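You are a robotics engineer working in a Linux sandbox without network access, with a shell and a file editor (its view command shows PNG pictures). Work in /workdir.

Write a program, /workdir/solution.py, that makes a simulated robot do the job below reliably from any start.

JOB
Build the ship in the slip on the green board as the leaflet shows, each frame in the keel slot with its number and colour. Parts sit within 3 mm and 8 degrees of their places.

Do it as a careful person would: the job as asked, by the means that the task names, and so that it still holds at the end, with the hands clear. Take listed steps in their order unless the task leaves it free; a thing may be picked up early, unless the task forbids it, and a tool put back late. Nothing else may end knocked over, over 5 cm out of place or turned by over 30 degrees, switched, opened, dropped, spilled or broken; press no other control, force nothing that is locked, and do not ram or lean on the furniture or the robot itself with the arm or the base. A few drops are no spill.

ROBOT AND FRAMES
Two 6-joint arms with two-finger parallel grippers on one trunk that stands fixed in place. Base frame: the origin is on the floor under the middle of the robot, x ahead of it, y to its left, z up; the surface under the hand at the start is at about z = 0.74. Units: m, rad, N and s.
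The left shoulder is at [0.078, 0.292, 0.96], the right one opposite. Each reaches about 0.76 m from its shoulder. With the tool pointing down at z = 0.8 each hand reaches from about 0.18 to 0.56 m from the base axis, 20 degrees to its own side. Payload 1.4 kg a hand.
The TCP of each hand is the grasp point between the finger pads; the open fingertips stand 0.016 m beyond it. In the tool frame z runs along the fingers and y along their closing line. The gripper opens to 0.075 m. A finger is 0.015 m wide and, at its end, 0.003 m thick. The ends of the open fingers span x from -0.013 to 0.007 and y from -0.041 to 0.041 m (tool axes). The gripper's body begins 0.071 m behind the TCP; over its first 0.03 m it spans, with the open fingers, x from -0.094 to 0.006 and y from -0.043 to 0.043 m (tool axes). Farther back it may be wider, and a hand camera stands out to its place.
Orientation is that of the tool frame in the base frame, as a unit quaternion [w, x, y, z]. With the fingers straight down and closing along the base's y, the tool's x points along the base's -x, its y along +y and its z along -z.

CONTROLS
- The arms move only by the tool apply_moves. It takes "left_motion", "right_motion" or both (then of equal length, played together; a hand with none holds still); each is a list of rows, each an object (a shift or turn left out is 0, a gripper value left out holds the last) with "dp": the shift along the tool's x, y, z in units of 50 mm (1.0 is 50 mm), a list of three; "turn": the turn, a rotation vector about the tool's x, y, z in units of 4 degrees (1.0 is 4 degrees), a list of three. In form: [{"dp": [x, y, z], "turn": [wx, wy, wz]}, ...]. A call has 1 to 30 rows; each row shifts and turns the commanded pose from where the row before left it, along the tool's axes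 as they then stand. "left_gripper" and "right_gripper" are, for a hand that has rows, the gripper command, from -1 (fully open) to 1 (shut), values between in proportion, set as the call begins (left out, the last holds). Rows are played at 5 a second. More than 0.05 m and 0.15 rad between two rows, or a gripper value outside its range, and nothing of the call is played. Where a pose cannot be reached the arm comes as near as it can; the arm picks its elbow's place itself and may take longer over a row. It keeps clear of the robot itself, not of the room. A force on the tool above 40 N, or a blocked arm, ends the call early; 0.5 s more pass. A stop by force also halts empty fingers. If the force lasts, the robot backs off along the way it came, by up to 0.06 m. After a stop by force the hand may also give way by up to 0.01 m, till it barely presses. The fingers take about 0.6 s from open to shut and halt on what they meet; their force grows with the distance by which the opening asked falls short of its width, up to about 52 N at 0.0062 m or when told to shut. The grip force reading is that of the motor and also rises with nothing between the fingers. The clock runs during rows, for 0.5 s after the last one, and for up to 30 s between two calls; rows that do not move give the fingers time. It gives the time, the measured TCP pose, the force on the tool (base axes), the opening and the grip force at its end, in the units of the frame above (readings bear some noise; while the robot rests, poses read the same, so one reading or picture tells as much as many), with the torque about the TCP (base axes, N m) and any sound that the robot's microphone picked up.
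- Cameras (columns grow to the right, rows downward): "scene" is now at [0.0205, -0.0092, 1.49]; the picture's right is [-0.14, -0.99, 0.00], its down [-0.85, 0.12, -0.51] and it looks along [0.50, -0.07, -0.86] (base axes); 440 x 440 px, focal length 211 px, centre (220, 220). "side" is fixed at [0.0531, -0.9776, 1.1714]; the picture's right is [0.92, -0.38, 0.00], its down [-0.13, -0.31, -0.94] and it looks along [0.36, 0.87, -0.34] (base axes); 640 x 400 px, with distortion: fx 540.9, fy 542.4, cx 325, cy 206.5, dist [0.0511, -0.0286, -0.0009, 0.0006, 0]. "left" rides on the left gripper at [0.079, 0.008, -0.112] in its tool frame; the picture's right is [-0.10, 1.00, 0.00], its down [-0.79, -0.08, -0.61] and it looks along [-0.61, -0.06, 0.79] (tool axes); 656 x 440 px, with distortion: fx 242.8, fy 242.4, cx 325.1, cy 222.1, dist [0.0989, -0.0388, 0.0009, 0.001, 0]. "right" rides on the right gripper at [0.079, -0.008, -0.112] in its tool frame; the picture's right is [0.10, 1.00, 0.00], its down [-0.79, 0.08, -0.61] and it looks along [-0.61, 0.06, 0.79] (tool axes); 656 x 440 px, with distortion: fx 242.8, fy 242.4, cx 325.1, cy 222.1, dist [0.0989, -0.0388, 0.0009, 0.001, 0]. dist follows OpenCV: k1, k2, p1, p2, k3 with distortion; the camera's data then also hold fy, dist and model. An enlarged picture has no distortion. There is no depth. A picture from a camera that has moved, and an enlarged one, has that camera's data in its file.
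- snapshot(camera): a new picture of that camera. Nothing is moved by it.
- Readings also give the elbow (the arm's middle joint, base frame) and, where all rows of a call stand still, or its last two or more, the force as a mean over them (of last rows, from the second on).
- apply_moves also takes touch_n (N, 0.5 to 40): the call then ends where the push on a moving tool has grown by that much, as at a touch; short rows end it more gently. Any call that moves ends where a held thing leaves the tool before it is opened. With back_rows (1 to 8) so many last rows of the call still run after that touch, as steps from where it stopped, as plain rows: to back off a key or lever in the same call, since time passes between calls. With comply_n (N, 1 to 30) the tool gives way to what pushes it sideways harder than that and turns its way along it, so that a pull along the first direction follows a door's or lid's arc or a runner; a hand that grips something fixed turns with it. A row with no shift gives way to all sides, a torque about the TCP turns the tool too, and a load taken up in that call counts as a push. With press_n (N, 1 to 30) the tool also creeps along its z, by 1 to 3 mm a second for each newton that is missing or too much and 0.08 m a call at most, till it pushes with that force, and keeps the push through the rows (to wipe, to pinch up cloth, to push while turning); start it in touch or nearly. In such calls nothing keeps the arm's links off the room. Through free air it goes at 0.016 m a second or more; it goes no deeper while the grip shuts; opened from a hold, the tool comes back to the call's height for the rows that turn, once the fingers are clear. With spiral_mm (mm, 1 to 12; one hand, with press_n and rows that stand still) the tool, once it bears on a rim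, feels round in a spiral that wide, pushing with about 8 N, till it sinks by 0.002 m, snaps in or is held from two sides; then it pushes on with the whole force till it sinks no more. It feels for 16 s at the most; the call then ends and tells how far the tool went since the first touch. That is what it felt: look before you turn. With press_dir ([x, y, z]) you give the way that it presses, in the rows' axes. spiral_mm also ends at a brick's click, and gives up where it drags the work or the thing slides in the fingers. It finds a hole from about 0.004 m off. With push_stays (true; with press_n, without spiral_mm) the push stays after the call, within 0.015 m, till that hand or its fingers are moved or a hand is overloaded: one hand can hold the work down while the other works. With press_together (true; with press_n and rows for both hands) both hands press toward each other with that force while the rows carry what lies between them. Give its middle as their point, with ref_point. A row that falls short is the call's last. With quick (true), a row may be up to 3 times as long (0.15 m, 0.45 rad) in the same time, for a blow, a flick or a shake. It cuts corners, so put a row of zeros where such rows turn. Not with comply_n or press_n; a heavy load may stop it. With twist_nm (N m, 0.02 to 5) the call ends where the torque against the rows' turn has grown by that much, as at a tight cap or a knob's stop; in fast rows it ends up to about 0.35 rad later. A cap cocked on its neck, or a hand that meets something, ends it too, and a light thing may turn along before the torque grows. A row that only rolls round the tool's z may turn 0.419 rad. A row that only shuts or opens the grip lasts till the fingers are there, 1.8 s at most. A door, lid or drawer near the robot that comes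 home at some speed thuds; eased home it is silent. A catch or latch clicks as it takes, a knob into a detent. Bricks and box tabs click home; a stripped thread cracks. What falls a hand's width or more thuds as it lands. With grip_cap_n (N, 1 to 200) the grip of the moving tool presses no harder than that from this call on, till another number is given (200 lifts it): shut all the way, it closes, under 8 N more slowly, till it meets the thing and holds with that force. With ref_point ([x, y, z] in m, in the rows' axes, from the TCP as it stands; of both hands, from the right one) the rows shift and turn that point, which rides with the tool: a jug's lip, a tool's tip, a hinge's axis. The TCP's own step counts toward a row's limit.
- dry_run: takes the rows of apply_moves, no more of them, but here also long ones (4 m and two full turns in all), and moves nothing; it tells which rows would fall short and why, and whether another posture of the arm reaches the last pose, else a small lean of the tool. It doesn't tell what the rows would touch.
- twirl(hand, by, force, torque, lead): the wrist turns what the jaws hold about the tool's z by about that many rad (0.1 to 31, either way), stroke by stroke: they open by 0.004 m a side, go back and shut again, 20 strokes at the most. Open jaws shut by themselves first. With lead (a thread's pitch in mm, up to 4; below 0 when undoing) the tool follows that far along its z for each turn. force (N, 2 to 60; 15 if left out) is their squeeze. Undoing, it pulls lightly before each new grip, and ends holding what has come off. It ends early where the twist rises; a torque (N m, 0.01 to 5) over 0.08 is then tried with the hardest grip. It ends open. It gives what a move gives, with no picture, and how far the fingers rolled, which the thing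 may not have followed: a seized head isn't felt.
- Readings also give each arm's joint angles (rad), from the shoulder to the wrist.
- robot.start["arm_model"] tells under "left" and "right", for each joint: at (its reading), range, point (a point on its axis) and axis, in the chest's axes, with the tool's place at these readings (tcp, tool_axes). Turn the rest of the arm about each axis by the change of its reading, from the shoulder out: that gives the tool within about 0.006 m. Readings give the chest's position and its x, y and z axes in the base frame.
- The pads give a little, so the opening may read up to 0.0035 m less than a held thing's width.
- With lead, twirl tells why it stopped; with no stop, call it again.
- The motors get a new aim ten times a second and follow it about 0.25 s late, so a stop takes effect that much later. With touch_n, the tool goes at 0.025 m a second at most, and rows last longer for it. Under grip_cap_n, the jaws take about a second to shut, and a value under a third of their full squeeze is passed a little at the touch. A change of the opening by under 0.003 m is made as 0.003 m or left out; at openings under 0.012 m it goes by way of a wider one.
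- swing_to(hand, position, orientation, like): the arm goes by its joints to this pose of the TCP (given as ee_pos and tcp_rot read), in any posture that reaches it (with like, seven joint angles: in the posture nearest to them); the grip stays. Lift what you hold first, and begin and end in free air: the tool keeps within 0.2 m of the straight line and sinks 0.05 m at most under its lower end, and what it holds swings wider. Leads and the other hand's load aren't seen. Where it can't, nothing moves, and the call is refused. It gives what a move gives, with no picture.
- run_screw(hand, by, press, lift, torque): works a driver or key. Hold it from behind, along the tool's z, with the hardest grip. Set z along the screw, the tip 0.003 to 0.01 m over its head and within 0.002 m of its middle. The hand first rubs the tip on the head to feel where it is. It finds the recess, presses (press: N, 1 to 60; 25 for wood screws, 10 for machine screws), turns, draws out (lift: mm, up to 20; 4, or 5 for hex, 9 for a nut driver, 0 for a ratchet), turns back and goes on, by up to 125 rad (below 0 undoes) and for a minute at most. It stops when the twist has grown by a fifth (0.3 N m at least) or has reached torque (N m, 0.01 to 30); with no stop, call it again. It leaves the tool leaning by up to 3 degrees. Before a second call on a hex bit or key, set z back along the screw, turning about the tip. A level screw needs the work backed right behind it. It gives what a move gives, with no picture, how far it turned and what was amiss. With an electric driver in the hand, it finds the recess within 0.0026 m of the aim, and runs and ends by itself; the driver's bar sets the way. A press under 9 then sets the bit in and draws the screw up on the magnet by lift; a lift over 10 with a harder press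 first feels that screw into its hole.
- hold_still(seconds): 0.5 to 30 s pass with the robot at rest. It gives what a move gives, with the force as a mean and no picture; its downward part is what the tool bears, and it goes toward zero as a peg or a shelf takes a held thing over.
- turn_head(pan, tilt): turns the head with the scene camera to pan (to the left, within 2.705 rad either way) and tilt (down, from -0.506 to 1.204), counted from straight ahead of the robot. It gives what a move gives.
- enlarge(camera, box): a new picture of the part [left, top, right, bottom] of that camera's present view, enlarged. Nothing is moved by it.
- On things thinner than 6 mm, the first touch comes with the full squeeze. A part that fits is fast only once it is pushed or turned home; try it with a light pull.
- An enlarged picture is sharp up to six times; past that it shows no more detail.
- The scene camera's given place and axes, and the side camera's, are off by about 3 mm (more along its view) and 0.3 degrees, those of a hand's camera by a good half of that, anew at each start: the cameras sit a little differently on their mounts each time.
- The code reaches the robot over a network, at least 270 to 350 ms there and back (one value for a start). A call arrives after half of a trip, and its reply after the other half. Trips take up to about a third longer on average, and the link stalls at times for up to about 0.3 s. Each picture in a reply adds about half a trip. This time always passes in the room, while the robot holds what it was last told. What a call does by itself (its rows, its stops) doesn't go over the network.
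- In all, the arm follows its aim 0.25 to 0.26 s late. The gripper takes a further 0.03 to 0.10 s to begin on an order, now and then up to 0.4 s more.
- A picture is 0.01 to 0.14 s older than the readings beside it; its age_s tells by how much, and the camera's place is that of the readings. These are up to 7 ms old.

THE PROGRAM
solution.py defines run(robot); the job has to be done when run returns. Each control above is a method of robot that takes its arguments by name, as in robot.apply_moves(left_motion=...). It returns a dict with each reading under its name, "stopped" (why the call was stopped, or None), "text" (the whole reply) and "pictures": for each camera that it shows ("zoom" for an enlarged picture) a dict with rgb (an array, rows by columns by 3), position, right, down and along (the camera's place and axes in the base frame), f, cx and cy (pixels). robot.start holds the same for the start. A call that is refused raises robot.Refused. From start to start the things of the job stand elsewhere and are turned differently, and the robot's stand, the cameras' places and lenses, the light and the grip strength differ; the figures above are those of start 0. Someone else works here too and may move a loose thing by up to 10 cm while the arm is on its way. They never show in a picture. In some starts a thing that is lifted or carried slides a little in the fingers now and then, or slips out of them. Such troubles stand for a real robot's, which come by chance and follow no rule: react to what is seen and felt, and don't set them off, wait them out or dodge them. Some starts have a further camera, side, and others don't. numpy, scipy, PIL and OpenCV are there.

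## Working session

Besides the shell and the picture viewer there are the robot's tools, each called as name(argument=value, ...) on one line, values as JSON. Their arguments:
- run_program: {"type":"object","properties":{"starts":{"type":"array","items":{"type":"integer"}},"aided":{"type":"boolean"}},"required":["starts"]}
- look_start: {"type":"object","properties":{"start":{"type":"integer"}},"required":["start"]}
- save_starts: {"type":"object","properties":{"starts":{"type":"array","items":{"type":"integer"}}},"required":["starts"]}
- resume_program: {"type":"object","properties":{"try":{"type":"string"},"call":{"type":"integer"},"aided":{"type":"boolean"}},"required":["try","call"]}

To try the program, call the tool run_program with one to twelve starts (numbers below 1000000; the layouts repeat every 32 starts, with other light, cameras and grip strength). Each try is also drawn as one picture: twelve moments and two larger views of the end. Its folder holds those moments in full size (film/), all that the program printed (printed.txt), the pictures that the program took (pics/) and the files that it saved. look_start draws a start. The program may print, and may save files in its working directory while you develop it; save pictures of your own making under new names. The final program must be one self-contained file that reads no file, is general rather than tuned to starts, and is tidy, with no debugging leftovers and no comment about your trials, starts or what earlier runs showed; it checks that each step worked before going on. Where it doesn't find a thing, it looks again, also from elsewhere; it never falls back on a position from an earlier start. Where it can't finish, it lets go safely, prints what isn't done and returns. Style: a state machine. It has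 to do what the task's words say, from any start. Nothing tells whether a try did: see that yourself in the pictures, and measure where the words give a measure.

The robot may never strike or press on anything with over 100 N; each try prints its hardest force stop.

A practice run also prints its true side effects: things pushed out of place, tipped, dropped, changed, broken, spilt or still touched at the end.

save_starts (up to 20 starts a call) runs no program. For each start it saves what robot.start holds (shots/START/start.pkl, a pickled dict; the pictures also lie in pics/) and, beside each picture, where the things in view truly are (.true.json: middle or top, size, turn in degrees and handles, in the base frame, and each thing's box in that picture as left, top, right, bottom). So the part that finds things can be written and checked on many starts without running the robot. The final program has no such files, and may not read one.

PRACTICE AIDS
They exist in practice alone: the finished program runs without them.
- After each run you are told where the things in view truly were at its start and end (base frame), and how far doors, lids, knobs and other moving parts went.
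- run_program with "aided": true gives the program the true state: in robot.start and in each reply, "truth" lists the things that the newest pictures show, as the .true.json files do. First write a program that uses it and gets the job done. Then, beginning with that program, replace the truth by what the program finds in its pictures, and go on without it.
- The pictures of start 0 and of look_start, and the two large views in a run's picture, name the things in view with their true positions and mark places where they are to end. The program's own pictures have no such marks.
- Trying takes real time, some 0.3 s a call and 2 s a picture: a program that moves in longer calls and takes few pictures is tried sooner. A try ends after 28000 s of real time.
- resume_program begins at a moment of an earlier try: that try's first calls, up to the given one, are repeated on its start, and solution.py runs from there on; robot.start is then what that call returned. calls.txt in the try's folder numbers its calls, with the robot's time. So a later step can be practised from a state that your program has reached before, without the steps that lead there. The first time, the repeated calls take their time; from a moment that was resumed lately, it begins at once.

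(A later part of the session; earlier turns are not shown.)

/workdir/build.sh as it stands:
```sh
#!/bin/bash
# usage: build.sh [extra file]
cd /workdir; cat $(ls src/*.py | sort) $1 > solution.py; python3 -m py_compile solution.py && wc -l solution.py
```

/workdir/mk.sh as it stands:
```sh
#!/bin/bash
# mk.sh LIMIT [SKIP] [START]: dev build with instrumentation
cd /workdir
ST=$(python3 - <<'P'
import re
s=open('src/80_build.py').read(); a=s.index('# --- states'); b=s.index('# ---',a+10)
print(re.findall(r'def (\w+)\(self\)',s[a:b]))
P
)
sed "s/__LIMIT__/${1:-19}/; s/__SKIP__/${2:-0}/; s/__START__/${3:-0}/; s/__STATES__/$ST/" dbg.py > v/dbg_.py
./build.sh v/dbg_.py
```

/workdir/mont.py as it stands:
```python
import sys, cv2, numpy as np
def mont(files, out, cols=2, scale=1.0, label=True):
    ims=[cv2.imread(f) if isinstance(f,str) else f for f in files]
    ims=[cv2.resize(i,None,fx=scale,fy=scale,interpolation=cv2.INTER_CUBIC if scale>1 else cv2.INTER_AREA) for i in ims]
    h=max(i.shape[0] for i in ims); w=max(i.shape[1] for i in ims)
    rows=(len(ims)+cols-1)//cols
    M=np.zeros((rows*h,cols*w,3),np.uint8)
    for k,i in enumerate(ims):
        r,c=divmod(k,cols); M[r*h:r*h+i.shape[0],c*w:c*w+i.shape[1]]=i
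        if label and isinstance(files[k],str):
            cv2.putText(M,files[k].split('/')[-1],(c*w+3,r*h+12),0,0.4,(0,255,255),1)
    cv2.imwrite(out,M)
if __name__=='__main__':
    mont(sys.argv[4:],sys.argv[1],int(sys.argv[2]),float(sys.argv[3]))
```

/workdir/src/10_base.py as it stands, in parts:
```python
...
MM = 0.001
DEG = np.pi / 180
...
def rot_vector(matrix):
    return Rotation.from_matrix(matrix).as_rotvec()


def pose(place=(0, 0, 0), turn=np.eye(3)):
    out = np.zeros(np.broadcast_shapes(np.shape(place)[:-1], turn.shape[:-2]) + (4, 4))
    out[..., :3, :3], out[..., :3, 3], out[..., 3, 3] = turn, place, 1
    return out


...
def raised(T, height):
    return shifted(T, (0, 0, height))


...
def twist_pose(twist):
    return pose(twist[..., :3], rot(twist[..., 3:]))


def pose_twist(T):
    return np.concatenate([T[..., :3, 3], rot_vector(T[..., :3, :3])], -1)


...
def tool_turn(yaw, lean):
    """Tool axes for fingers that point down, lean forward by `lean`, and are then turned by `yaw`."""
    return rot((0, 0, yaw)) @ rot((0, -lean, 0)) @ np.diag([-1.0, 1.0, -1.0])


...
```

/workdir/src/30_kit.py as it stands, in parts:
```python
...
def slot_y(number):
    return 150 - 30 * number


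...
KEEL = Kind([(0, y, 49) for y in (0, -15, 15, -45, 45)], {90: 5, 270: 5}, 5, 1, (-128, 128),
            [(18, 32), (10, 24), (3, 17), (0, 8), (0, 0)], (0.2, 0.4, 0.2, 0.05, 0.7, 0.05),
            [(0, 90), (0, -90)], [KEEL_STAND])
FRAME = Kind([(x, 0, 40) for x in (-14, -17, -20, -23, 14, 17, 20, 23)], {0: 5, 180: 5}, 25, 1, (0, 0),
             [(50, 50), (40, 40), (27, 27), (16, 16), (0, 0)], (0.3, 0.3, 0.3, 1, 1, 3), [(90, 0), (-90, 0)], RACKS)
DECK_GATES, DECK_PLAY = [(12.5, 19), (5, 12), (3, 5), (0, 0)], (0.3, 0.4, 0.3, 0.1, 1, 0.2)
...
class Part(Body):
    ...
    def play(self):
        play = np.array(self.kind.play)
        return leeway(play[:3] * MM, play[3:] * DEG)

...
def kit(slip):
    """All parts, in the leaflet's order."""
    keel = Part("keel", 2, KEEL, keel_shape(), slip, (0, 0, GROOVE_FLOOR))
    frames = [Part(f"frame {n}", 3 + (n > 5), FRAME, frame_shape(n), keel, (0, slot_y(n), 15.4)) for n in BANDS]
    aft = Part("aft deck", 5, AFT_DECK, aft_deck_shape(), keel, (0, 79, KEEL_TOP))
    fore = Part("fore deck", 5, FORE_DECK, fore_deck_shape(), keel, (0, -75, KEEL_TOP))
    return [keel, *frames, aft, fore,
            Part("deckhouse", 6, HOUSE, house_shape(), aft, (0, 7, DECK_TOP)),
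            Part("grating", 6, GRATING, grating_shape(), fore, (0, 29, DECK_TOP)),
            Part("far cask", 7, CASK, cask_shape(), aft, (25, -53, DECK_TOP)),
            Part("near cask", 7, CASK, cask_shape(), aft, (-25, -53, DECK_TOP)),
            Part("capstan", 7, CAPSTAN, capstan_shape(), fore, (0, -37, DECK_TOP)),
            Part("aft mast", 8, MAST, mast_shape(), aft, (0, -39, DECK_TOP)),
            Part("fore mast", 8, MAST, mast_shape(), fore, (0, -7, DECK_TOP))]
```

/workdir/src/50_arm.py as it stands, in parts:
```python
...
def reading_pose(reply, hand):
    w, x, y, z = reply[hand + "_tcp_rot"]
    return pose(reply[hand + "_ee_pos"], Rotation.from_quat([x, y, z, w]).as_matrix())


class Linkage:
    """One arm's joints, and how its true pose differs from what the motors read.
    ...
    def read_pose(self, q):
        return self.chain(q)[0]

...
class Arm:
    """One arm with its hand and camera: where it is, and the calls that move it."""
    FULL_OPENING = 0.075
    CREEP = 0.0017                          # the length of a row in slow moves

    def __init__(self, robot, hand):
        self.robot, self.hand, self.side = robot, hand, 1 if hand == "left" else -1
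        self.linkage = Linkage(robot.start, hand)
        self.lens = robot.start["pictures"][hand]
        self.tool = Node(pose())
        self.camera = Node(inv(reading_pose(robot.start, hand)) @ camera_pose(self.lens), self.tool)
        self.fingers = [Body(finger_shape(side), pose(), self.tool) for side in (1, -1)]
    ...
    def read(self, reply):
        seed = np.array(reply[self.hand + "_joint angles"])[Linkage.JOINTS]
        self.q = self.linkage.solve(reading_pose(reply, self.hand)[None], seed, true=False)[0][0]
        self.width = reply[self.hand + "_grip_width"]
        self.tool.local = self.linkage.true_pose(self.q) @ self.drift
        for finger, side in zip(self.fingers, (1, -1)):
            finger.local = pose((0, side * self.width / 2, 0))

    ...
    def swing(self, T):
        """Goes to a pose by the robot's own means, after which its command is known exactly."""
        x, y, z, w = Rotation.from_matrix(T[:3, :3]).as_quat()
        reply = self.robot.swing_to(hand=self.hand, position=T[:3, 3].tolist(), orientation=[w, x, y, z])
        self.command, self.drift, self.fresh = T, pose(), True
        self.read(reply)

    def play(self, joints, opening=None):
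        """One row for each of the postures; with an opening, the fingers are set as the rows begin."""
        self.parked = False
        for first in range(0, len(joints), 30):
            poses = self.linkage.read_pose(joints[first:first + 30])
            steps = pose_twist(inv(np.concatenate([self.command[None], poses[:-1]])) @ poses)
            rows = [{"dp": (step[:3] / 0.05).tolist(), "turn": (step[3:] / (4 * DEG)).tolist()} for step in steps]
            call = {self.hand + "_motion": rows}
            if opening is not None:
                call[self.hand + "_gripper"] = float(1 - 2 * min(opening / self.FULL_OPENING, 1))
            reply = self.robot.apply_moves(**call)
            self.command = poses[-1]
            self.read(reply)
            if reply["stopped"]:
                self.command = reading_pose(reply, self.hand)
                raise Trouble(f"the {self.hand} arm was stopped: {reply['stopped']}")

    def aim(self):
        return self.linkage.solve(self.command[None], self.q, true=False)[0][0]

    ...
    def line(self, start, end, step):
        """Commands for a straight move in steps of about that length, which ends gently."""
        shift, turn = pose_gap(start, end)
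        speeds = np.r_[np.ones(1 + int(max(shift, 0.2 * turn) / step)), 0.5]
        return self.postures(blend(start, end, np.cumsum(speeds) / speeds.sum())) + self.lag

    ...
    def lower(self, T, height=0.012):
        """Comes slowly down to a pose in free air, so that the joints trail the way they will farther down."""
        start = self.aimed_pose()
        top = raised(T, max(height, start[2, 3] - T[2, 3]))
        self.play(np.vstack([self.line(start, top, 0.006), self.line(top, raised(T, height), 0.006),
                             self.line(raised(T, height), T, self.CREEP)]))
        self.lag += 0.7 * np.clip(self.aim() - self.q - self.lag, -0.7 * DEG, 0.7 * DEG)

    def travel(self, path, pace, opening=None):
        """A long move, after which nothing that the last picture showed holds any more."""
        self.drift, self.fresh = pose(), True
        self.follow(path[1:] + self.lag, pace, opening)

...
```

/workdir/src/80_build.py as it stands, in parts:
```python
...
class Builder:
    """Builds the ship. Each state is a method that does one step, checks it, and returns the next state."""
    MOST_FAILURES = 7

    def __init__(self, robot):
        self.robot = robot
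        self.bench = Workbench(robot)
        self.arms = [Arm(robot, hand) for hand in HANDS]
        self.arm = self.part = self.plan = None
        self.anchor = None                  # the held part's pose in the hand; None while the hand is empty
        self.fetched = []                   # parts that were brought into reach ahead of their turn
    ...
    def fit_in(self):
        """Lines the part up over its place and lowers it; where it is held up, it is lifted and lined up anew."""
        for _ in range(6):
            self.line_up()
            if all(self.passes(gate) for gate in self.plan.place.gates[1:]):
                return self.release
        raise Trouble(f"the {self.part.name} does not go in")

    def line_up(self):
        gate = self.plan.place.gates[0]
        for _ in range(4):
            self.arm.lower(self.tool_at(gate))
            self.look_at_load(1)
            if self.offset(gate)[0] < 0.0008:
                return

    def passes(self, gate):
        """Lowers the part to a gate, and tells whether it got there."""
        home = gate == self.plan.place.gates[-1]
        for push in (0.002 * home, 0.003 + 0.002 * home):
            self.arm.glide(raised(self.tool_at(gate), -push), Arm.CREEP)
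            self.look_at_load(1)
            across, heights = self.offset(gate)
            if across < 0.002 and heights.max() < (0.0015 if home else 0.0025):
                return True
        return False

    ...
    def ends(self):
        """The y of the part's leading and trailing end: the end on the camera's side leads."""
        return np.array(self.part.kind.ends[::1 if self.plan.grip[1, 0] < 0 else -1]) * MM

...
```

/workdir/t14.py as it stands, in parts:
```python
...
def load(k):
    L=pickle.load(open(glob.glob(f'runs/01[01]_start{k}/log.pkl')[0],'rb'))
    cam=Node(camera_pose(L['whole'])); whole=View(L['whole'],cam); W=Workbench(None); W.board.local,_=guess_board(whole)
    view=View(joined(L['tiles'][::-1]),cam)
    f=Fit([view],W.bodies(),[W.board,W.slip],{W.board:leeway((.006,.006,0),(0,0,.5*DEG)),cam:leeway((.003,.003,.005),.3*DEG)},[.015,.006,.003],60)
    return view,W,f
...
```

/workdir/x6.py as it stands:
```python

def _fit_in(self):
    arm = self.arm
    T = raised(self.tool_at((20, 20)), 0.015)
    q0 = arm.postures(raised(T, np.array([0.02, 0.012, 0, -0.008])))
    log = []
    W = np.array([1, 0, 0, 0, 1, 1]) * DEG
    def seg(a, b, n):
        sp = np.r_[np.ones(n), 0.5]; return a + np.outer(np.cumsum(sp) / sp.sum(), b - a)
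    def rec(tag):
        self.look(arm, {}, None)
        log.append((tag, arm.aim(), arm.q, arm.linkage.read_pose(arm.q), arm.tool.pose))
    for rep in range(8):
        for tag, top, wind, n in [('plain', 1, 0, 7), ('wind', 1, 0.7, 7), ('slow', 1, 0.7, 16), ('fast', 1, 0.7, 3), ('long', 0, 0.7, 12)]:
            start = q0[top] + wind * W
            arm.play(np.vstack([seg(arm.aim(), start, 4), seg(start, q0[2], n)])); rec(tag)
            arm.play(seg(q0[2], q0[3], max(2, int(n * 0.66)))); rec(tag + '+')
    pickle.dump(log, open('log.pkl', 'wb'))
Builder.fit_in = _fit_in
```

run_program(starts=[1,6])

```text
start 1: the program crashed; ended at 66 s after 30 calls; force stops 0; side effects: ship keel is still touched; picture: runs/015_start1/film.png
truly, at the start (base frame, m): plywood keel middle [0.38, -0.046, 0.783], turned -90.0 degrees; number one frame middle [0.42, 0.319, 0.773], turned -90.0 degrees; number two frame middle [0.56, 0.273, 0.773], turned -90.0 degrees; number three frame middle [0.42, 0.227, 0.773], turned -90.0 degrees; number four frame middle [0.56, 0.365, 0.773], turned -90.0 degrees; number five frame middle [0.42, 0.365, 0.773], turned -90.0 degrees; number six frame middle [0.56, 0.227, 0.773], turned -90.0 degrees; number seven frame middle [0.42, 0.273, 0.773], turned -90.0 degrees; number eight frame middle [0.56, 0.319, 0.773], turned -90.0 degrees; number nine frame middle [0.56, 0.181, 0.773], turned -90.0 degrees; aft deck middle [0.648, -0.351, 0.755], turned -29.0 degrees; fore deck middle [0.48, -0.348, 0.755], turned -90.0 degrees; white deckhouse middle [0.401, -0.276, 0.759], turned -112.0 degrees; cargo grating middle [0.307, -0.467, 0.754], turned 12.0 degrees; brass capstan middle [0.41, -0.442, 0.756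], turned 111.0 degrees; water cask middle [0.35, -0.181, 0.755], turned -113.0 degrees
truly, at the end (base frame, m): plywood keel middle [0.516, -0.054, 0.83], turned -90.0 degrees; number one frame middle [0.42, 0.319, 0.773], turned -90.0 degrees; number two frame middle [0.56, 0.273, 0.773], turned -90.0 degrees; number three frame middle [0.42, 0.227, 0.773], turned -90.0 degrees; number four frame middle [0.56, 0.365, 0.773], turned -90.0 degrees; number five frame middle [0.42, 0.365, 0.773], turned -90.0 degrees; number six frame middle [0.56, 0.227, 0.773], turned -90.0 degrees; number seven frame middle [0.42, 0.273, 0.773], turned -90.0 degrees; number eight frame middle [0.56, 0.319, 0.773], turned -90.0 degrees; number nine frame middle [0.56, 0.181, 0.773], turned -90.0 degrees; aft deck middle [0.648, -0.351, 0.755], turned -29.0 degrees; fore deck middle [0.48, -0.348, 0.755], turned -90.0 degrees; white deckhouse middle [0.401, -0.276, 0.759], turned -112.0 degrees; cargo grating middle [0.307, -0.467, 0.754], turned 12.0 degrees; brass capstan middle [0.41, -0.442, 0.756], turned 111.0 degrees; water cask middle [0.35, -0.181, 0.755], turned -113.0 degrees
Traceback (most recent call last):
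AttributeError: 'tuple' object has no attribute 'shape'

During handling of the above exception, another exception occurred:

Traceback (most recent call last):
  File "solution.py", line 1866, in run
    try: B.run()
         ~~~~~^^
  File "solution.py", line 1498, in run
    state = state()
  File "solution.py", line 1839, in g
    try: out = f()
               ~^^
  File "solution.py", line 1872, in _fit_in
    q0 = arm.postures(raised(T, np.array([0.02, 0.012, 0, -0.008])))
                      ~~~~~~^^^^^^^^^^^^^^^^^^^^^^^^^^^^^^^^^^^^^^^
  File "solution.py", line 56, in raised
    return shifted(T, (0, 0, height))
  File "solution.py", line 52, in shifted
    return pose(shift) @ T
           ~~~~^^^^^^^
  File "solution.py", line 37, in pose
    out = np.zeros(np.broadcast_shapes(np.shape(place)[:-1], turn.shape[:-2]) + (4, 4))
                                       ~~~~~~~~^^^^^^^
ValueError: setting an array element with a sequence. The requested array has an inhomogeneous shape after 1 dimensions. The detected shape was (3,) + inhomogeneous part.

start 6: the program crashed; ended at 71 s after 32 calls; force stops 0; side effects: ship keel is still touched; picture: runs/015_start6/film.png
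truly, at the start (base frame, m): plywood keel middle [0.33, -0.046, 0.783], turned -90.0 degrees; number one frame middle [0.37, 0.319, 0.773], turned -90.0 degrees; number two frame middle [0.51, 0.273, 0.773], turned -90.0 degrees; number three frame middle [0.37, 0.227, 0.773], turned -90.0 degrees; number four frame middle [0.51, 0.365, 0.773], turned -90.0 degrees; number five frame middle [0.37, 0.365, 0.773], turned -90.0 degrees; number six frame middle [0.51, 0.227, 0.773], turned -90.0 degrees; number seven frame middle [0.37, 0.273, 0.773], turned -90.0 degrees; number eight frame middle [0.51, 0.319, 0.773], turned -90.0 degrees; number nine frame middle [0.51, 0.181, 0.773], turned -90.0 degrees; aft deck middle [0.591, -0.364, 0.755], turned -35.0 degrees; fore deck middle [0.43, -0.348, 0.755], turned -90.0 degrees; white deckhouse middle [0.271, -0.181, 0.759], turned -96.0 degrees; cargo grating middle [0.267, -0.325, 0.755], turned 175.0 degrees; brass capstan middle [0.372, -0.206, 0.756], turned 124.0 degrees; water cask middle [0.56, -0.093, 0.755], turned -118.0 degrees
truly, at the end (base frame, m): plywood keel middle [0.468, -0.054, 0.831], turned -90.0 degrees; number one frame middle [0.37, 0.319, 0.773], turned -90.0 degrees; number two frame middle [0.51, 0.273, 0.773], turned -90.0 degrees; number three frame middle [0.37, 0.227, 0.773], turned -90.0 degrees; number four frame middle [0.51, 0.365, 0.773], turned -90.0 degrees; number five frame middle [0.37, 0.365, 0.773], turned -90.0 degrees; number six frame middle [0.51, 0.227, 0.773], turned -90.0 degrees; number seven frame middle [0.37, 0.273, 0.773], turned -90.0 degrees; number eight frame middle [0.51, 0.319, 0.773], turned -90.0 degrees; number nine frame middle [0.51, 0.181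, 0.773], turned -90.0 degrees; aft deck middle [0.591, -0.364, 0.755], turned -35.0 degrees; fore deck middle [0.43, -0.348, 0.755], turned -90.0 degrees; white deckhouse middle [0.271, -0.181, 0.759], turned -96.0 degrees; cargo grating middle [0.267, -0.325, 0.755], turned 175.0 degrees; brass capstan middle [0.372, -0.206, 0.756], turned 124.0 degrees; water cask middle [0.56, -0.093, 0.755], turned -118.0 degrees
Traceback (most recent call last):
AttributeError: 'tuple' object has no attribute 'shape'

During handling of the above exception, another exception occurred:

Traceback (most recent call last):
  File "solution.py", line 1866, in run
    try: B.run()
         ~~~~~^^
  File "solution.py", line 1498, in run
    state = state()
  File "solution.py", line 1839, in g
    try: out = f()
               ~^^
  File "solution.py", line 1872, in _fit_in
    q0 = arm.postures(raised(T, np.array([0.02, 0.012, 0, -0.008])))
                      ~~~~~~^^^^^^^^^^^^^^^^^^^^^^^^^^^^^^^^^^^^^^^
  File "solution.py", line 56, in raised
    return shifted(T, (0, 0, height))
  File "solution.py", line 52, in shifted
    return pose(shift) @ T
           ~~~~^^^^^^^
  File "solution.py", line 37, in pose
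    out = np.zeros(np.broadcast_shapes(np.shape(place)[:-1], turn.shape[:-2]) + (4, 4))
                                       ~~~~~~~~^^^^^^^
ValueError: setting an array element with a sequence. The requested array has an inhomogeneous shape after 1 dimensions. The detected shape was (3,) + inhomogeneous part.
```

```bash
cd /workdir && sed -i 's/    return shifted(T, (0, 0, height))/    return shifted(T, np.multiply.outer(height, (0, 0, 1)))/' src/10_base.py && ./mk.sh 3 && cat x6.py >> solution.py
cat > t20.py <<'E'
from dev import *
for f in sys.argv[1:]:
    log=pickle.load(open(f,'rb')); print(f)
    for tag in dict.fromkeys(l[0] for l in log):
        rows=[l for l in log if l[0]==tag]
        lag=np.array([l[1]-l[2] for l in rows])/DEG; rd=np.array([l[3][:3,3] for l in rows])/MM; tr=np.array([l[4][:3,3] for l in rows])/MM
        if tag=='plain': m=tr.mean(0)
        print(f'{tag:7s}','true sd',tr.std(0).round(1),'read sd',rd.std(0).round(1),'diff sd',(tr-rd).std(0).round(1),'mean',(tr.mean(0)-m).round(1),'lag',lag.mean(0).round(1),'sd',lag.std(0).round(2))
E
```

```text
1867 solution.py
```

run_program(starts=[1,6])

```text
start 1: the program ran to its end; ended at 357 s after 190 calls; force stops 0; side effects: ship keel is still touched; picture: runs/016_start1/film.png
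truly, at the start (base frame, m): plywood keel middle [0.38, -0.046, 0.783], turned -90.0 degrees; number one frame middle [0.42, 0.319, 0.773], turned -90.0 degrees; number two frame middle [0.56, 0.273, 0.773], turned -90.0 degrees; number three frame middle [0.42, 0.227, 0.773], turned -90.0 degrees; number four frame middle [0.56, 0.365, 0.773], turned -90.0 degrees; number five frame middle [0.42, 0.365, 0.773], turned -90.0 degrees; number six frame middle [0.56, 0.227, 0.773], turned -90.0 degrees; number seven frame middle [0.42, 0.273, 0.773], turned -90.0 degrees; number eight frame middle [0.56, 0.319, 0.773], turned -90.0 degrees; number nine frame middle [0.56, 0.181, 0.773], turned -90.0 degrees; aft deck middle [0.648, -0.351, 0.755], turned -29.0 degrees; fore deck middle [0.48, -0.348, 0.755], turned -90.0 degrees; white deckhouse middle [0.401, -0.276, 0.759], turned -112.0 degrees; cargo grating middle [0.307, -0.467, 0.754], turned 12.0 degrees; brass capstan middle [0.41, -0.442, 0.756], turned 111.0 degrees; water cask middle [0.35, -0.181, 0.755], turned -113.0 degrees
truly, at the end (base frame, m): plywood keel middle [0.519, -0.056, 0.824], turned -91.0 degrees; number one frame middle [0.42, 0.319, 0.773], turned -90.0 degrees; number two frame middle [0.56, 0.273, 0.773], turned -90.0 degrees; number three frame middle [0.42, 0.227, 0.773], turned -90.0 degrees; number four frame middle [0.56, 0.365, 0.773], turned -90.0 degrees; number five frame middle [0.42, 0.365, 0.773], turned -90.0 degrees; number six frame middle [0.56, 0.227, 0.773], turned -90.0 degrees; number seven frame middle [0.42, 0.273, 0.773], turned -90.0 degrees; number eight frame middle [0.56, 0.319, 0.773], turned -90.0 degrees; number nine frame middle [0.56, 0.181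, 0.773], turned -90.0 degrees; aft deck middle [0.648, -0.351, 0.755], turned -29.0 degrees; fore deck middle [0.48, -0.348, 0.755], turned -90.0 degrees; white deckhouse middle [0.401, -0.276, 0.759], turned -112.0 degrees; cargo grating middle [0.307, -0.467, 0.754], turned 12.0 degrees; brass capstan middle [0.41, -0.442, 0.756], turned 111.0 degrees; water cask middle [0.35, -0.181, 0.755], turned -113.0 degrees
Not done: keel, frame 1, frame 2, frame 3, frame 4, frame 5, frame 6, frame 7, frame 8, frame 9, aft deck, fore deck, deckhouse, grating, far cask, near cask, capstan, aft mast, fore mast

start 6: the program ran to its end; ended at 359 s after 192 calls; force stops 0; side effects: ship keel is still touched; picture: runs/016_start6/film.png
truly, at the start (base frame, m): plywood keel middle [0.33, -0.046, 0.783], turned -90.0 degrees; number one frame middle [0.37, 0.319, 0.773], turned -90.0 degrees; number two frame middle [0.51, 0.273, 0.773], turned -90.0 degrees; number three frame middle [0.37, 0.227, 0.773], turned -90.0 degrees; number four frame middle [0.51, 0.365, 0.773], turned -90.0 degrees; number five frame middle [0.37, 0.365, 0.773], turned -90.0 degrees; number six frame middle [0.51, 0.227, 0.773], turned -90.0 degrees; number seven frame middle [0.37, 0.273, 0.773], turned -90.0 degrees; number eight frame middle [0.51, 0.319, 0.773], turned -90.0 degrees; number nine frame middle [0.51, 0.181, 0.773], turned -90.0 degrees; aft deck middle [0.591, -0.364, 0.755], turned -35.0 degrees; fore deck middle [0.43, -0.348, 0.755], turned -90.0 degrees; white deckhouse middle [0.271, -0.181, 0.759], turned -96.0 degrees; cargo grating middle [0.267, -0.325, 0.755], turned 175.0 degrees; brass capstan middle [0.372, -0.206, 0.756], turned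 124.0 degrees; water cask middle [0.56, -0.093, 0.755], turned -118.0 degrees
truly, at the end (base frame, m): plywood keel middle [0.469, -0.059, 0.825], turned -91.0 degrees; number one frame middle [0.37, 0.319, 0.773], turned -90.0 degrees; number two frame middle [0.51, 0.273, 0.773], turned -90.0 degrees; number three frame middle [0.37, 0.227, 0.773], turned -90.0 degrees; number four frame middle [0.51, 0.365, 0.773], turned -90.0 degrees; number five frame middle [0.37, 0.365, 0.773], turned -90.0 degrees; number six frame middle [0.51, 0.227, 0.773], turned -90.0 degrees; number seven frame middle [0.37, 0.273, 0.773], turned -90.0 degrees; number eight frame middle [0.51, 0.319, 0.773], turned -90.0 degrees; number nine frame middle [0.51, 0.181, 0.773], turned -90.0 degrees; aft deck middle [0.591, -0.364, 0.755], turned -35.0 degrees; fore deck middle [0.43, -0.348, 0.755], turned -90.0 degrees; white deckhouse middle [0.271, -0.181, 0.759], turned -96.0 degrees; cargo grating middle [0.267, -0.325, 0.755], turned 175.0 degrees; brass capstan middle [0.372, -0.206, 0.756], turned 124.0 degrees; water cask middle [0.56, -0.093, 0.755], turned -118.0 degrees
Not done: keel, frame 1, frame 2, frame 3, frame 4, frame 5, frame 6, frame 7, frame 8, frame 9, aft deck, fore deck, deckhouse, grating, far cask, near cask, capstan, aft mast, fore mast
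```

```bash
cd /workdir && python3 t20.py runs/016*/log.pkl | sed 's/  */ /g; s/\[ /[/g; s/ \]/]/g'
```

```text
runs/016_start1/log.pkl
plain true sd [0.6 0.7 1.4] read sd [0.7 0.8 1.4] diff sd [0.4 0.6 0.2] mean [0. 0. 0.] lag [0.1 -0.5 1. -1. -0.2 -0.2] sd [0.1 0.42 1.03 0.74 0.23 0.33]
plain+ true sd [0.9 0.6 2.3] read sd [1. 0.8 2.4] diff sd [0.4 0.6 0.4] mean [0.4 0.1 -6.9] lag [0.1 -0.3 0.9 -0.9 -0.2 -0.3] sd [0.09 0.37 1.07 0.82 0.23 0.3]
wind true sd [0.6 0.8 1.5] read sd [0.6 0.7 1.7] diff sd [0.3 0.4 0.3] mean [-0.8 1.1 0.1] lag [-0. -0.4 0.9 -1. -0.4 -0.3] sd [0.09 0.27 0.83 0.7 0.1 0.13]
wind+ true sd [1.1 1. 2.5] read sd [1.1 1. 2.4] diff sd [0.2 0.3 0.1] mean [-0.2 0.8 -5.9] lag [0. -0.3 1.2 -1.2 -0.4 -0.3] sd [0.13 0.22 0.87 0.67 0.14 0.15]
slow true sd [0.8 0.8 2.] read sd [0.8 0.8 1.9] diff sd [0.2 0.2 0.3] mean [-0.2 1.4 1.5] lag [-0. -0.6 1.7 -1.5 -0.4 -0.4] sd [0.1 0.25 0.89 0.7 0.13 0.13]
slow+ true sd [0.7 0.7 1.4] read sd [0.8 0.6 1.4] diff sd [0.2 0.3 0.2] mean [0.2 0.9 -6.] lag [0. -0.4 1.3 -1.3 -0.4 -0.4] sd [0.1 0.31 0.87 0.63 0.09 0.13]
fast true sd [0.9 0.9 2.1] read sd [0.9 0.9 1.9] diff sd [0.4 0.1 0.8] mean [-0.4 1.4 0.2] lag [0. -0.6 1.4 -1.2 -0.4 -0.5] sd [0.13 0.21 0.62 0.48 0.12 0.08]
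fast+ true sd [0.5 0.7 1.1] read sd [0.6 0.8 1.2] diff sd [0.2 0.2 0.3] mean [0. 0.8 -6.6] lag [0. -0.3 1.1 -1. -0.4 -0.5] sd [0.12 0.19 0.44 0.35 0.1 0.16]
long true sd [0.8 0.6 2.6] read sd [0.7 0.7 2.3] diff sd [0.1 0.2 0.6] mean [-0.8 0.7 -0.5] lag [0. -0.6 1.2 -1.2 -0.4 -0.5] sd [0.11 0.25 0.94 0.76 0.16 0.21]
long+ true sd [0.9 0.7 2.3] read sd [0.8 0.7 2.2] diff sd [0.2 0.2 0.2] mean [-0.2 0.3 -7.1] lag [0.1 -0.4 1. -1.1 -0.3 -0.4] sd [0.09 0.3 1.02 0.81 0.11 0.21]
runs/016_start6/log.pkl
plain true sd [0.8 1.8 1.4] read sd [0.5 2.2 1.4] diff sd [0.4 0.6 0.1] mean [0. 0. 0.] lag [-0. 0.6 -1.4 0.6 -0.6 -0.6] sd [0.08 0.38 0.87 0.58 0.44 0.29]
plain+ true sd [0.8 1.7 0.7] read sd [0.7 2. 0.7] diff sd [0.3 0.4 0.1] mean [0.9 0.4 -5.6] lag [-0. 0.8 -1.2 0.5 -0.6 -0.5] sd [0.11 0.42 0.78 0.53 0.43 0.29]
wind true sd [0.8 2. 2.] read sd [1. 2.3 2.3] diff sd [0.3 0.4 0.3] mean [-0.5 1.1 -0.] lag [-0.1 0.6 -1.4 0.7 -0.6 -0.6] sd [0.15 0.29 0.88 0.55 0.33 0.3]
wind+ true sd [0.8 2.3 1.7] read sd [0.8 2.3 1.6] diff sd [0.1 0.2 0.1] mean [-0.2 0.5 -6.1] lag [-0. 0.9 -1.5 0.6 -0.6 -0.6] sd [0.11 0.32 0.92 0.58 0.32 0.27]
slow true sd [0.4 2.3 1.3] read sd [0.4 2.5 1.2] diff sd [0.2 0.3 0.2] mean [-0.1 0.8 0.2] lag [-0.1 0.7 -1.5 0.8 -0.8 -0.7] sd [0.16 0.35 0.76 0.45 0.31 0.15]
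slow+ true sd [0.5 2.2 1.] read sd [0.4 2.3 0.9] diff sd [0.1 0.2 0.2] mean [0.6 0.6 -5.8] lag [-0. 0.9 -1.4 0.6 -0.8 -0.7] sd [0.14 0.3 0.56 0.35 0.31 0.18]
fast true sd [0.5 2. 0.9] read sd [0.6 2.2 1.1] diff sd [0.2 0.2 0.3] mean [0.1 0.5 0.5] lag [-0. 0.6 -1.3 0.6 -0.8 -0.7] sd [0.15 0.3 0.5 0.28 0.29 0.21]
fast+ true sd [0.6 2. 0.8] read sd [0.7 2.4 0.8] diff sd [0.4 0.6 0.1] mean [0.7 0.7 -5.4] lag [-0. 0.9 -1.3 0.6 -0.7 -0.7] sd [0.2 0.37 0.61 0.38 0.29 0.23]
long true sd [1. 1.9 2.2] read sd [0.9 2.1 2.] diff sd [0.3 0.3 0.2] mean [-0.1 0.6 0.8] lag [-0.1 0.8 -1.5 0.7 -0.9 -0.7] sd [0.15 0.33 0.58 0.41 0.3 0.21]
long+ true sd [0.8 2. 1.3] read sd [0.8 2.1 1.2] diff sd [0.2 0.2 0.1] mean [0.2 0.1 -6.5] lag [-0. 0.9 -1.7 0.8 -0.8 -0.7] sd [0.12 0.3 0.6 0.38 0.32 0.24]
```

```bash
cd /workdir && cat > t21.py <<'E'
from dev import *
import matplotlib; matplotlib.use('Agg'); import matplotlib.pyplot as plt
fig,ax=plt.subplots(3,2,figsize=(14,9))
for k,n in enumerate((1,6)):
    log=pickle.load(open(f'runs/016_start{n}/log.pkl','rb')); K=Linkage(pickle.load(open(f'shots/{n}/start.pkl','rb')),'right')
    d=np.array([(l[3]-K.read_pose(l[1]))[:3,3] for l in log])/MM
    r=np.array([rot_vector((l[3]@inv(K.read_pose(l[1])))[:3,:3]) for l in log])/DEG
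    ax[0,k].plot(d,'.-'); ax[1,k].plot(r,'.-'); ax[2,k].plot(np.array([l[1]-l[2] for l in log])/DEG,'.-'); ax[0,k].legend('xyz')
    for a in ax[:,k]: a.grid()
plt.tight_layout(); plt.savefig('v/a.png',dpi=80)
E
python3 t21.py
```

```text
Traceback (most recent call last):
  File "/workdir/t21.py", line 2, in <module>
    import matplotlib; matplotlib.use('Agg'); import matplotlib.pyplot as plt
    ^^^^^^^^^^^^^^^^^
ModuleNotFoundError: No module named 'matplotlib'
```

View /workdir/v/a.png

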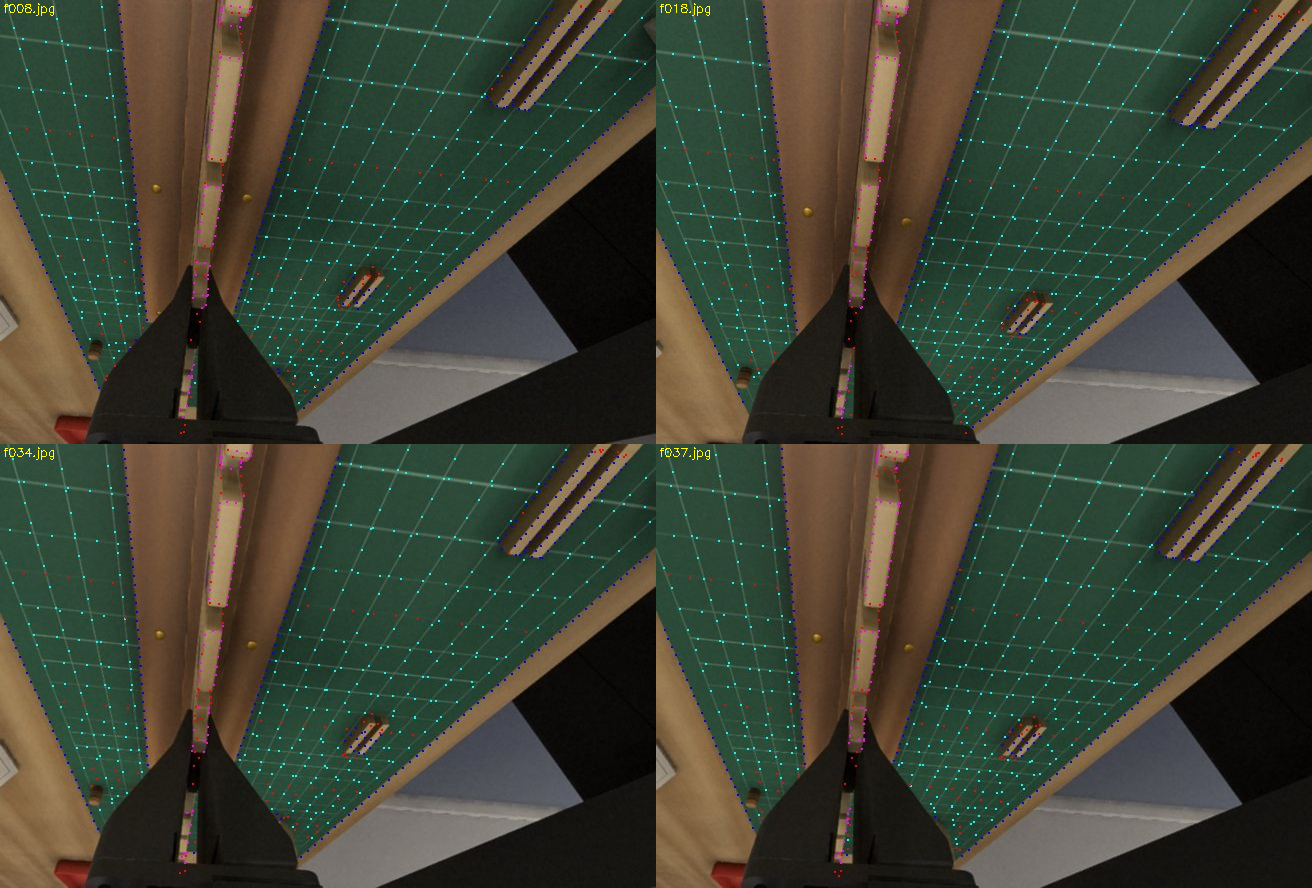

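```bash
cd /workdir && cat >> dev.py <<'E'
def plot(Y,w=600,h=230):
    Y=np.array(Y); im=np.full((h,w,3),255,np.uint8); lo,hi=Y.min(),Y.max(); f=lambda v:(h-10-(v-lo)/(hi-lo)*(h-20))
    st=10**np.floor(np.log10(hi-lo)); st/=2 if (hi-lo)/st<3 else 1
    for v in np.arange(np.ceil(lo/st)*st,hi,st): cv2.line(im,(0,int(f(v))),(w,int(f(v))),(220,)*3); cv2.putText(im,f'{v:.1f}',(0,int(f(v))),0,.4,(0,0,0))
    for y,c in zip(Y.T,[(0,0,255),(0,160,0),(255,0,0),(0,160,255),(200,0,200),(0,0,0)]):
        cv2.polylines(im,[np.c_[np.linspace(30,w-5,len(y)),f(y)].astype(np.int32)],False,c,1,cv2.LINE_AA)
    return im
E
cat > t21.py <<'E'
from dev import *
cols=[]
for k,n in enumerate((1,6)):
    log=pickle.load(open(f'runs/016_start{n}/log.pkl','rb')); K=Linkage(pickle.load(open(f'shots/{n}/start.pkl','rb')),'right')
    d=np.array([(l[3]-K.read_pose(l[1]))[:3,3] for l in log])/MM
    r=np.array([rot_vector((l[3]@inv(K.read_pose(l[1])))[:3,:3]) for l in log])/DEG
    cols.append(np.vstack([plot(d),plot(r),plot(np.array([l[1]-l[2] for l in log])/DEG)]))
cv2.imwrite('v/a.png',np.hstack(cols))
E
python3 t21.py
```

```text
(no output)
```

View /workdir/v/a.png

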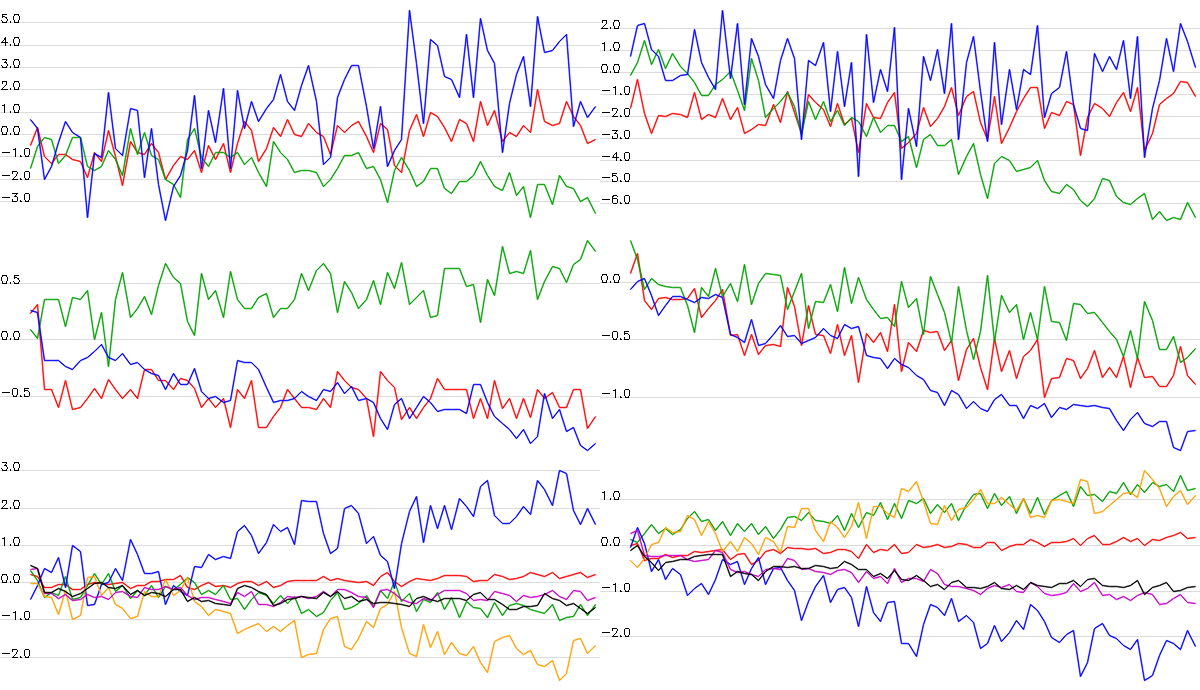

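```bash
cd /workdir && cat > x7.py <<'E'

import pickle
def run(robot):
    arm = Arm(robot, 'right'); arm.swing(pose((0.42, -0.1, 0.92), tool_turn(60 * DEG, 12 * DEG)))
    log = []
    def go(tag, rows):
        r = robot.apply_moves(right_motion=rows); log.append((tag, pose_twist(inv(arm.command) @ reading_pose(r, 'right')) / np.r_[[MM] * 3, [DEG] * 3]))
    for k in range(3): go('a', [{'dp': [0.004, 0, 0], 'turn': [0, 0, 0.004]}] * 30)
    go('back', [{'dp': [-0.06, 0, 0], 'turn': [0, 0, -0.06]}] * 6)
    for k in range(30): go('z', [{'dp': [0, 0, -0.06]}] * 4 + [{'dp': [0, 0, 0.03]}] * 8)
    for k in range(30): go('zt', [{'dp': [0.02, 0, -0.06], 'turn': [0, 0, 0.04]}] * 4 + [{'dp': [-0.01, 0, 0.03], 'turn': [0, 0, -0.02]}] * 8)
    for k in range(15):
        go('up', [{'dp': [0, 0, -0.06]}] * 4); go('two', [{'dp': [0, 0, 0.03]}] * 8)
    pickle.dump(log, open('log.pkl', 'wb'))
E
./build.sh x7.py
```

```text
1803 solution.py
```

run_program(starts=[6])

```text
start 6: the program ran to its end; ended at 280 s after 95 calls; force stops 0; side effects: none; picture: runs/017_start6/film.png
truly, at the start (base frame, m): plywood keel middle [0.33, -0.046, 0.783], turned -90.0 degrees; number one frame middle [0.37, 0.319, 0.773], turned -90.0 degrees; number two frame middle [0.51, 0.273, 0.773], turned -90.0 degrees; number three frame middle [0.37, 0.227, 0.773], turned -90.0 degrees; number four frame middle [0.51, 0.365, 0.773], turned -90.0 degrees; number five frame middle [0.37, 0.365, 0.773], turned -90.0 degrees; number six frame middle [0.51, 0.227, 0.773], turned -90.0 degrees; number seven frame middle [0.37, 0.273, 0.773], turned -90.0 degrees; number eight frame middle [0.51, 0.319, 0.773], turned -90.0 degrees; number nine frame middle [0.51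, 0.181, 0.773], turned -90.0 degrees; aft deck middle [0.591, -0.364, 0.755], turned -35.0 degrees; fore deck middle [0.43, -0.348, 0.755], turned -90.0 degrees; white deckhouse middle [0.271, -0.181, 0.759], turned -96.0 degrees; cargo grating middle [0.267, -0.325, 0.755], turned 175.0 degrees; brass capstan middle [0.372, -0.206, 0.756], turned 124.0 degrees; water cask middle [0.56, -0.093, 0.755], turned -118.0 degrees
truly, at the end (base frame, m): plywood keel middle [0.33, -0.046, 0.783], turned -90.0 degrees; number one frame middle [0.37, 0.319, 0.773], turned -90.0 degrees; number two frame middle [0.51, 0.273, 0.773], turned -90.0 degrees; number three frame middle [0.37, 0.227, 0.773], turned -90.0 degrees; number four frame middle [0.51, 0.365, 0.773], turned -90.0 degrees; number five frame middle [0.37, 0.365, 0.773], turned -90.0 degrees; number six frame middle [0.51, 0.227, 0.773], turned -90.0 degrees; number seven frame middle [0.37, 0.273, 0.773], turned -90.0 degrees; number eight frame middle [0.51, 0.319, 0.773], turned -90.0 degrees; number nine frame middle [0.51, 0.181, 0.773], turned -90.0 degrees; aft deck middle [0.591, -0.364, 0.755], turned -35.0 degrees; fore deck middle [0.43, -0.348, 0.755], turned -90.0 degrees; white deckhouse middle [0.271, -0.181, 0.759], turned -96.0 degrees; cargo grating middle [0.267, -0.325, 0.755], turned 175.0 degrees; brass capstan middle [0.372, -0.206, 0.756], turned 124.0 degrees; water cask middle [0.56, -0.093, 0.755], turned -118.0 degrees
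```

```bash
cd /workdir && cat > t21.py <<'E'
from dev import *
log=pickle.load(open(glob.glob('runs/017*/log.pkl')[0],'rb'))
for l in log[:4]: print(*l)
Y=np.array([l[1] for l in log[4:] if l[0]!='up'])
cv2.imwrite('v/a.png',np.hstack([plot(Y[:,:3]),plot(Y[:,3:])]))
E
python3 t21.py
```

```text
a [ 5.77  0.72  2.35 -0.14  0.37  0.34]
a [10.94  1.31  1.76 -0.24  0.41  0.86]
a [17.9   0.68  2.33 -0.12  0.31  1.52]
back [ 1.51 -0.09 -0.42  0.18 -0.39  0.51]
```

View /workdir/v/a.png

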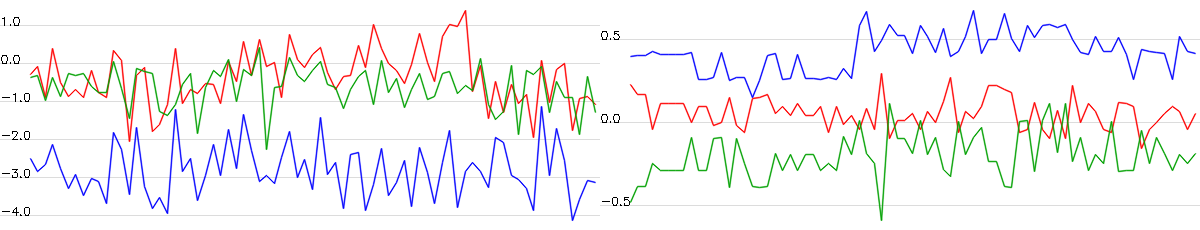

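```bash
cd /workdir && python3 - <<'E'
p='src/50_arm.py'; s=open(p).read()
a=s.index("            poses = self.linkage.read_pose(joints[first:first + 30])"); b=s.index("            if opening is not None:\n                call")
s=s[:a]+'''            rows, command = [], self.command
            for T in self.linkage.read_pose(joints[first:first + 30]):
                step = np.round(pose_twist(inv(command) @ T) / self.ROW_UNITS, 3)
                command = command @ twist_pose(step * self.ROW_UNITS)
                rows.append({"dp": step[:3].tolist(), "turn": step[3:].tolist()})
            call = {self.hand + "_motion": rows}
'''+s[b:]
s=s.replace("            self.command = poses[-1]\n","            self.command = command\n")
s=s.replace("    CREEP = 0.0017 ","    ROW_UNITS = np.repeat([0.05, 4 * DEG], 3)\n    WIND_UP = np.array([1, 0, 0, 0, 1, 1]) * 0.6 * DEG      # takes up the slack in the joints that bear no weight\n    CREEP = 0.0015 ")
a=s.index("        self.play(np.vstack([self.line(start, top"); b=s.index("    def travel")
s=s[:a]+'''        up = np.vstack([self.line(start, top, 0.006), self.line(top, raised(T, height), 0.006)])
        down = self.line(raised(T, height), T, self.CREEP)
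        wound = np.r_[np.linspace(0, 1, len(up)) ** 3, np.linspace(1, 0, len(down) + 1)[1:]]
        self.play(np.vstack([up, down]) + wound[:, None] * self.WIND_UP)
        self.lag += 0.6 * np.clip(self.aim() - self.q - self.lag, -0.7 * DEG, 0.7 * DEG)

'''+s[b:]
open(p,'w').write(s)
p='src/80_build.py'; s=open(p).read()
s=s.replace("heights.max() < (0.0015 if home else 0.0025):","heights.max() < 0.0025 + 0.01 * np.ptp(self.ends()):")
s=s.replace("    def line_up(self):\n        gate = self.plan.place.gates[0]\n","    def line_up(self, gate):\n")
s=s.replace("            self.line_up()\n","            self.line_up(self.plan.place.gates[0])\n")
s=s.replace("MOST_FAILURES = 7","MOST_FAILURES = 3")
open(p,'w').write(s)
p='src/30_kit.py'; s=open(p).read()
s=s.replace("[(18, 32), (10, 24), (3, 17), (0, 8), (0, 0)]","[(19, 32), (6, 19), (0, 0)]")
s=s.replace("(0, slot_y(n), 15.4)","(0, slot_y(n), 15.7)")
s=s.replace("[(50, 50), (40, 40), (27, 27), (16, 16), (0, 0)]","[(50, 50), (32, 32), (15, 15), (0, 0)]")
open(p,'w').write(s)
E
./mk.sh 19
```

```text
1872 solution.py
```

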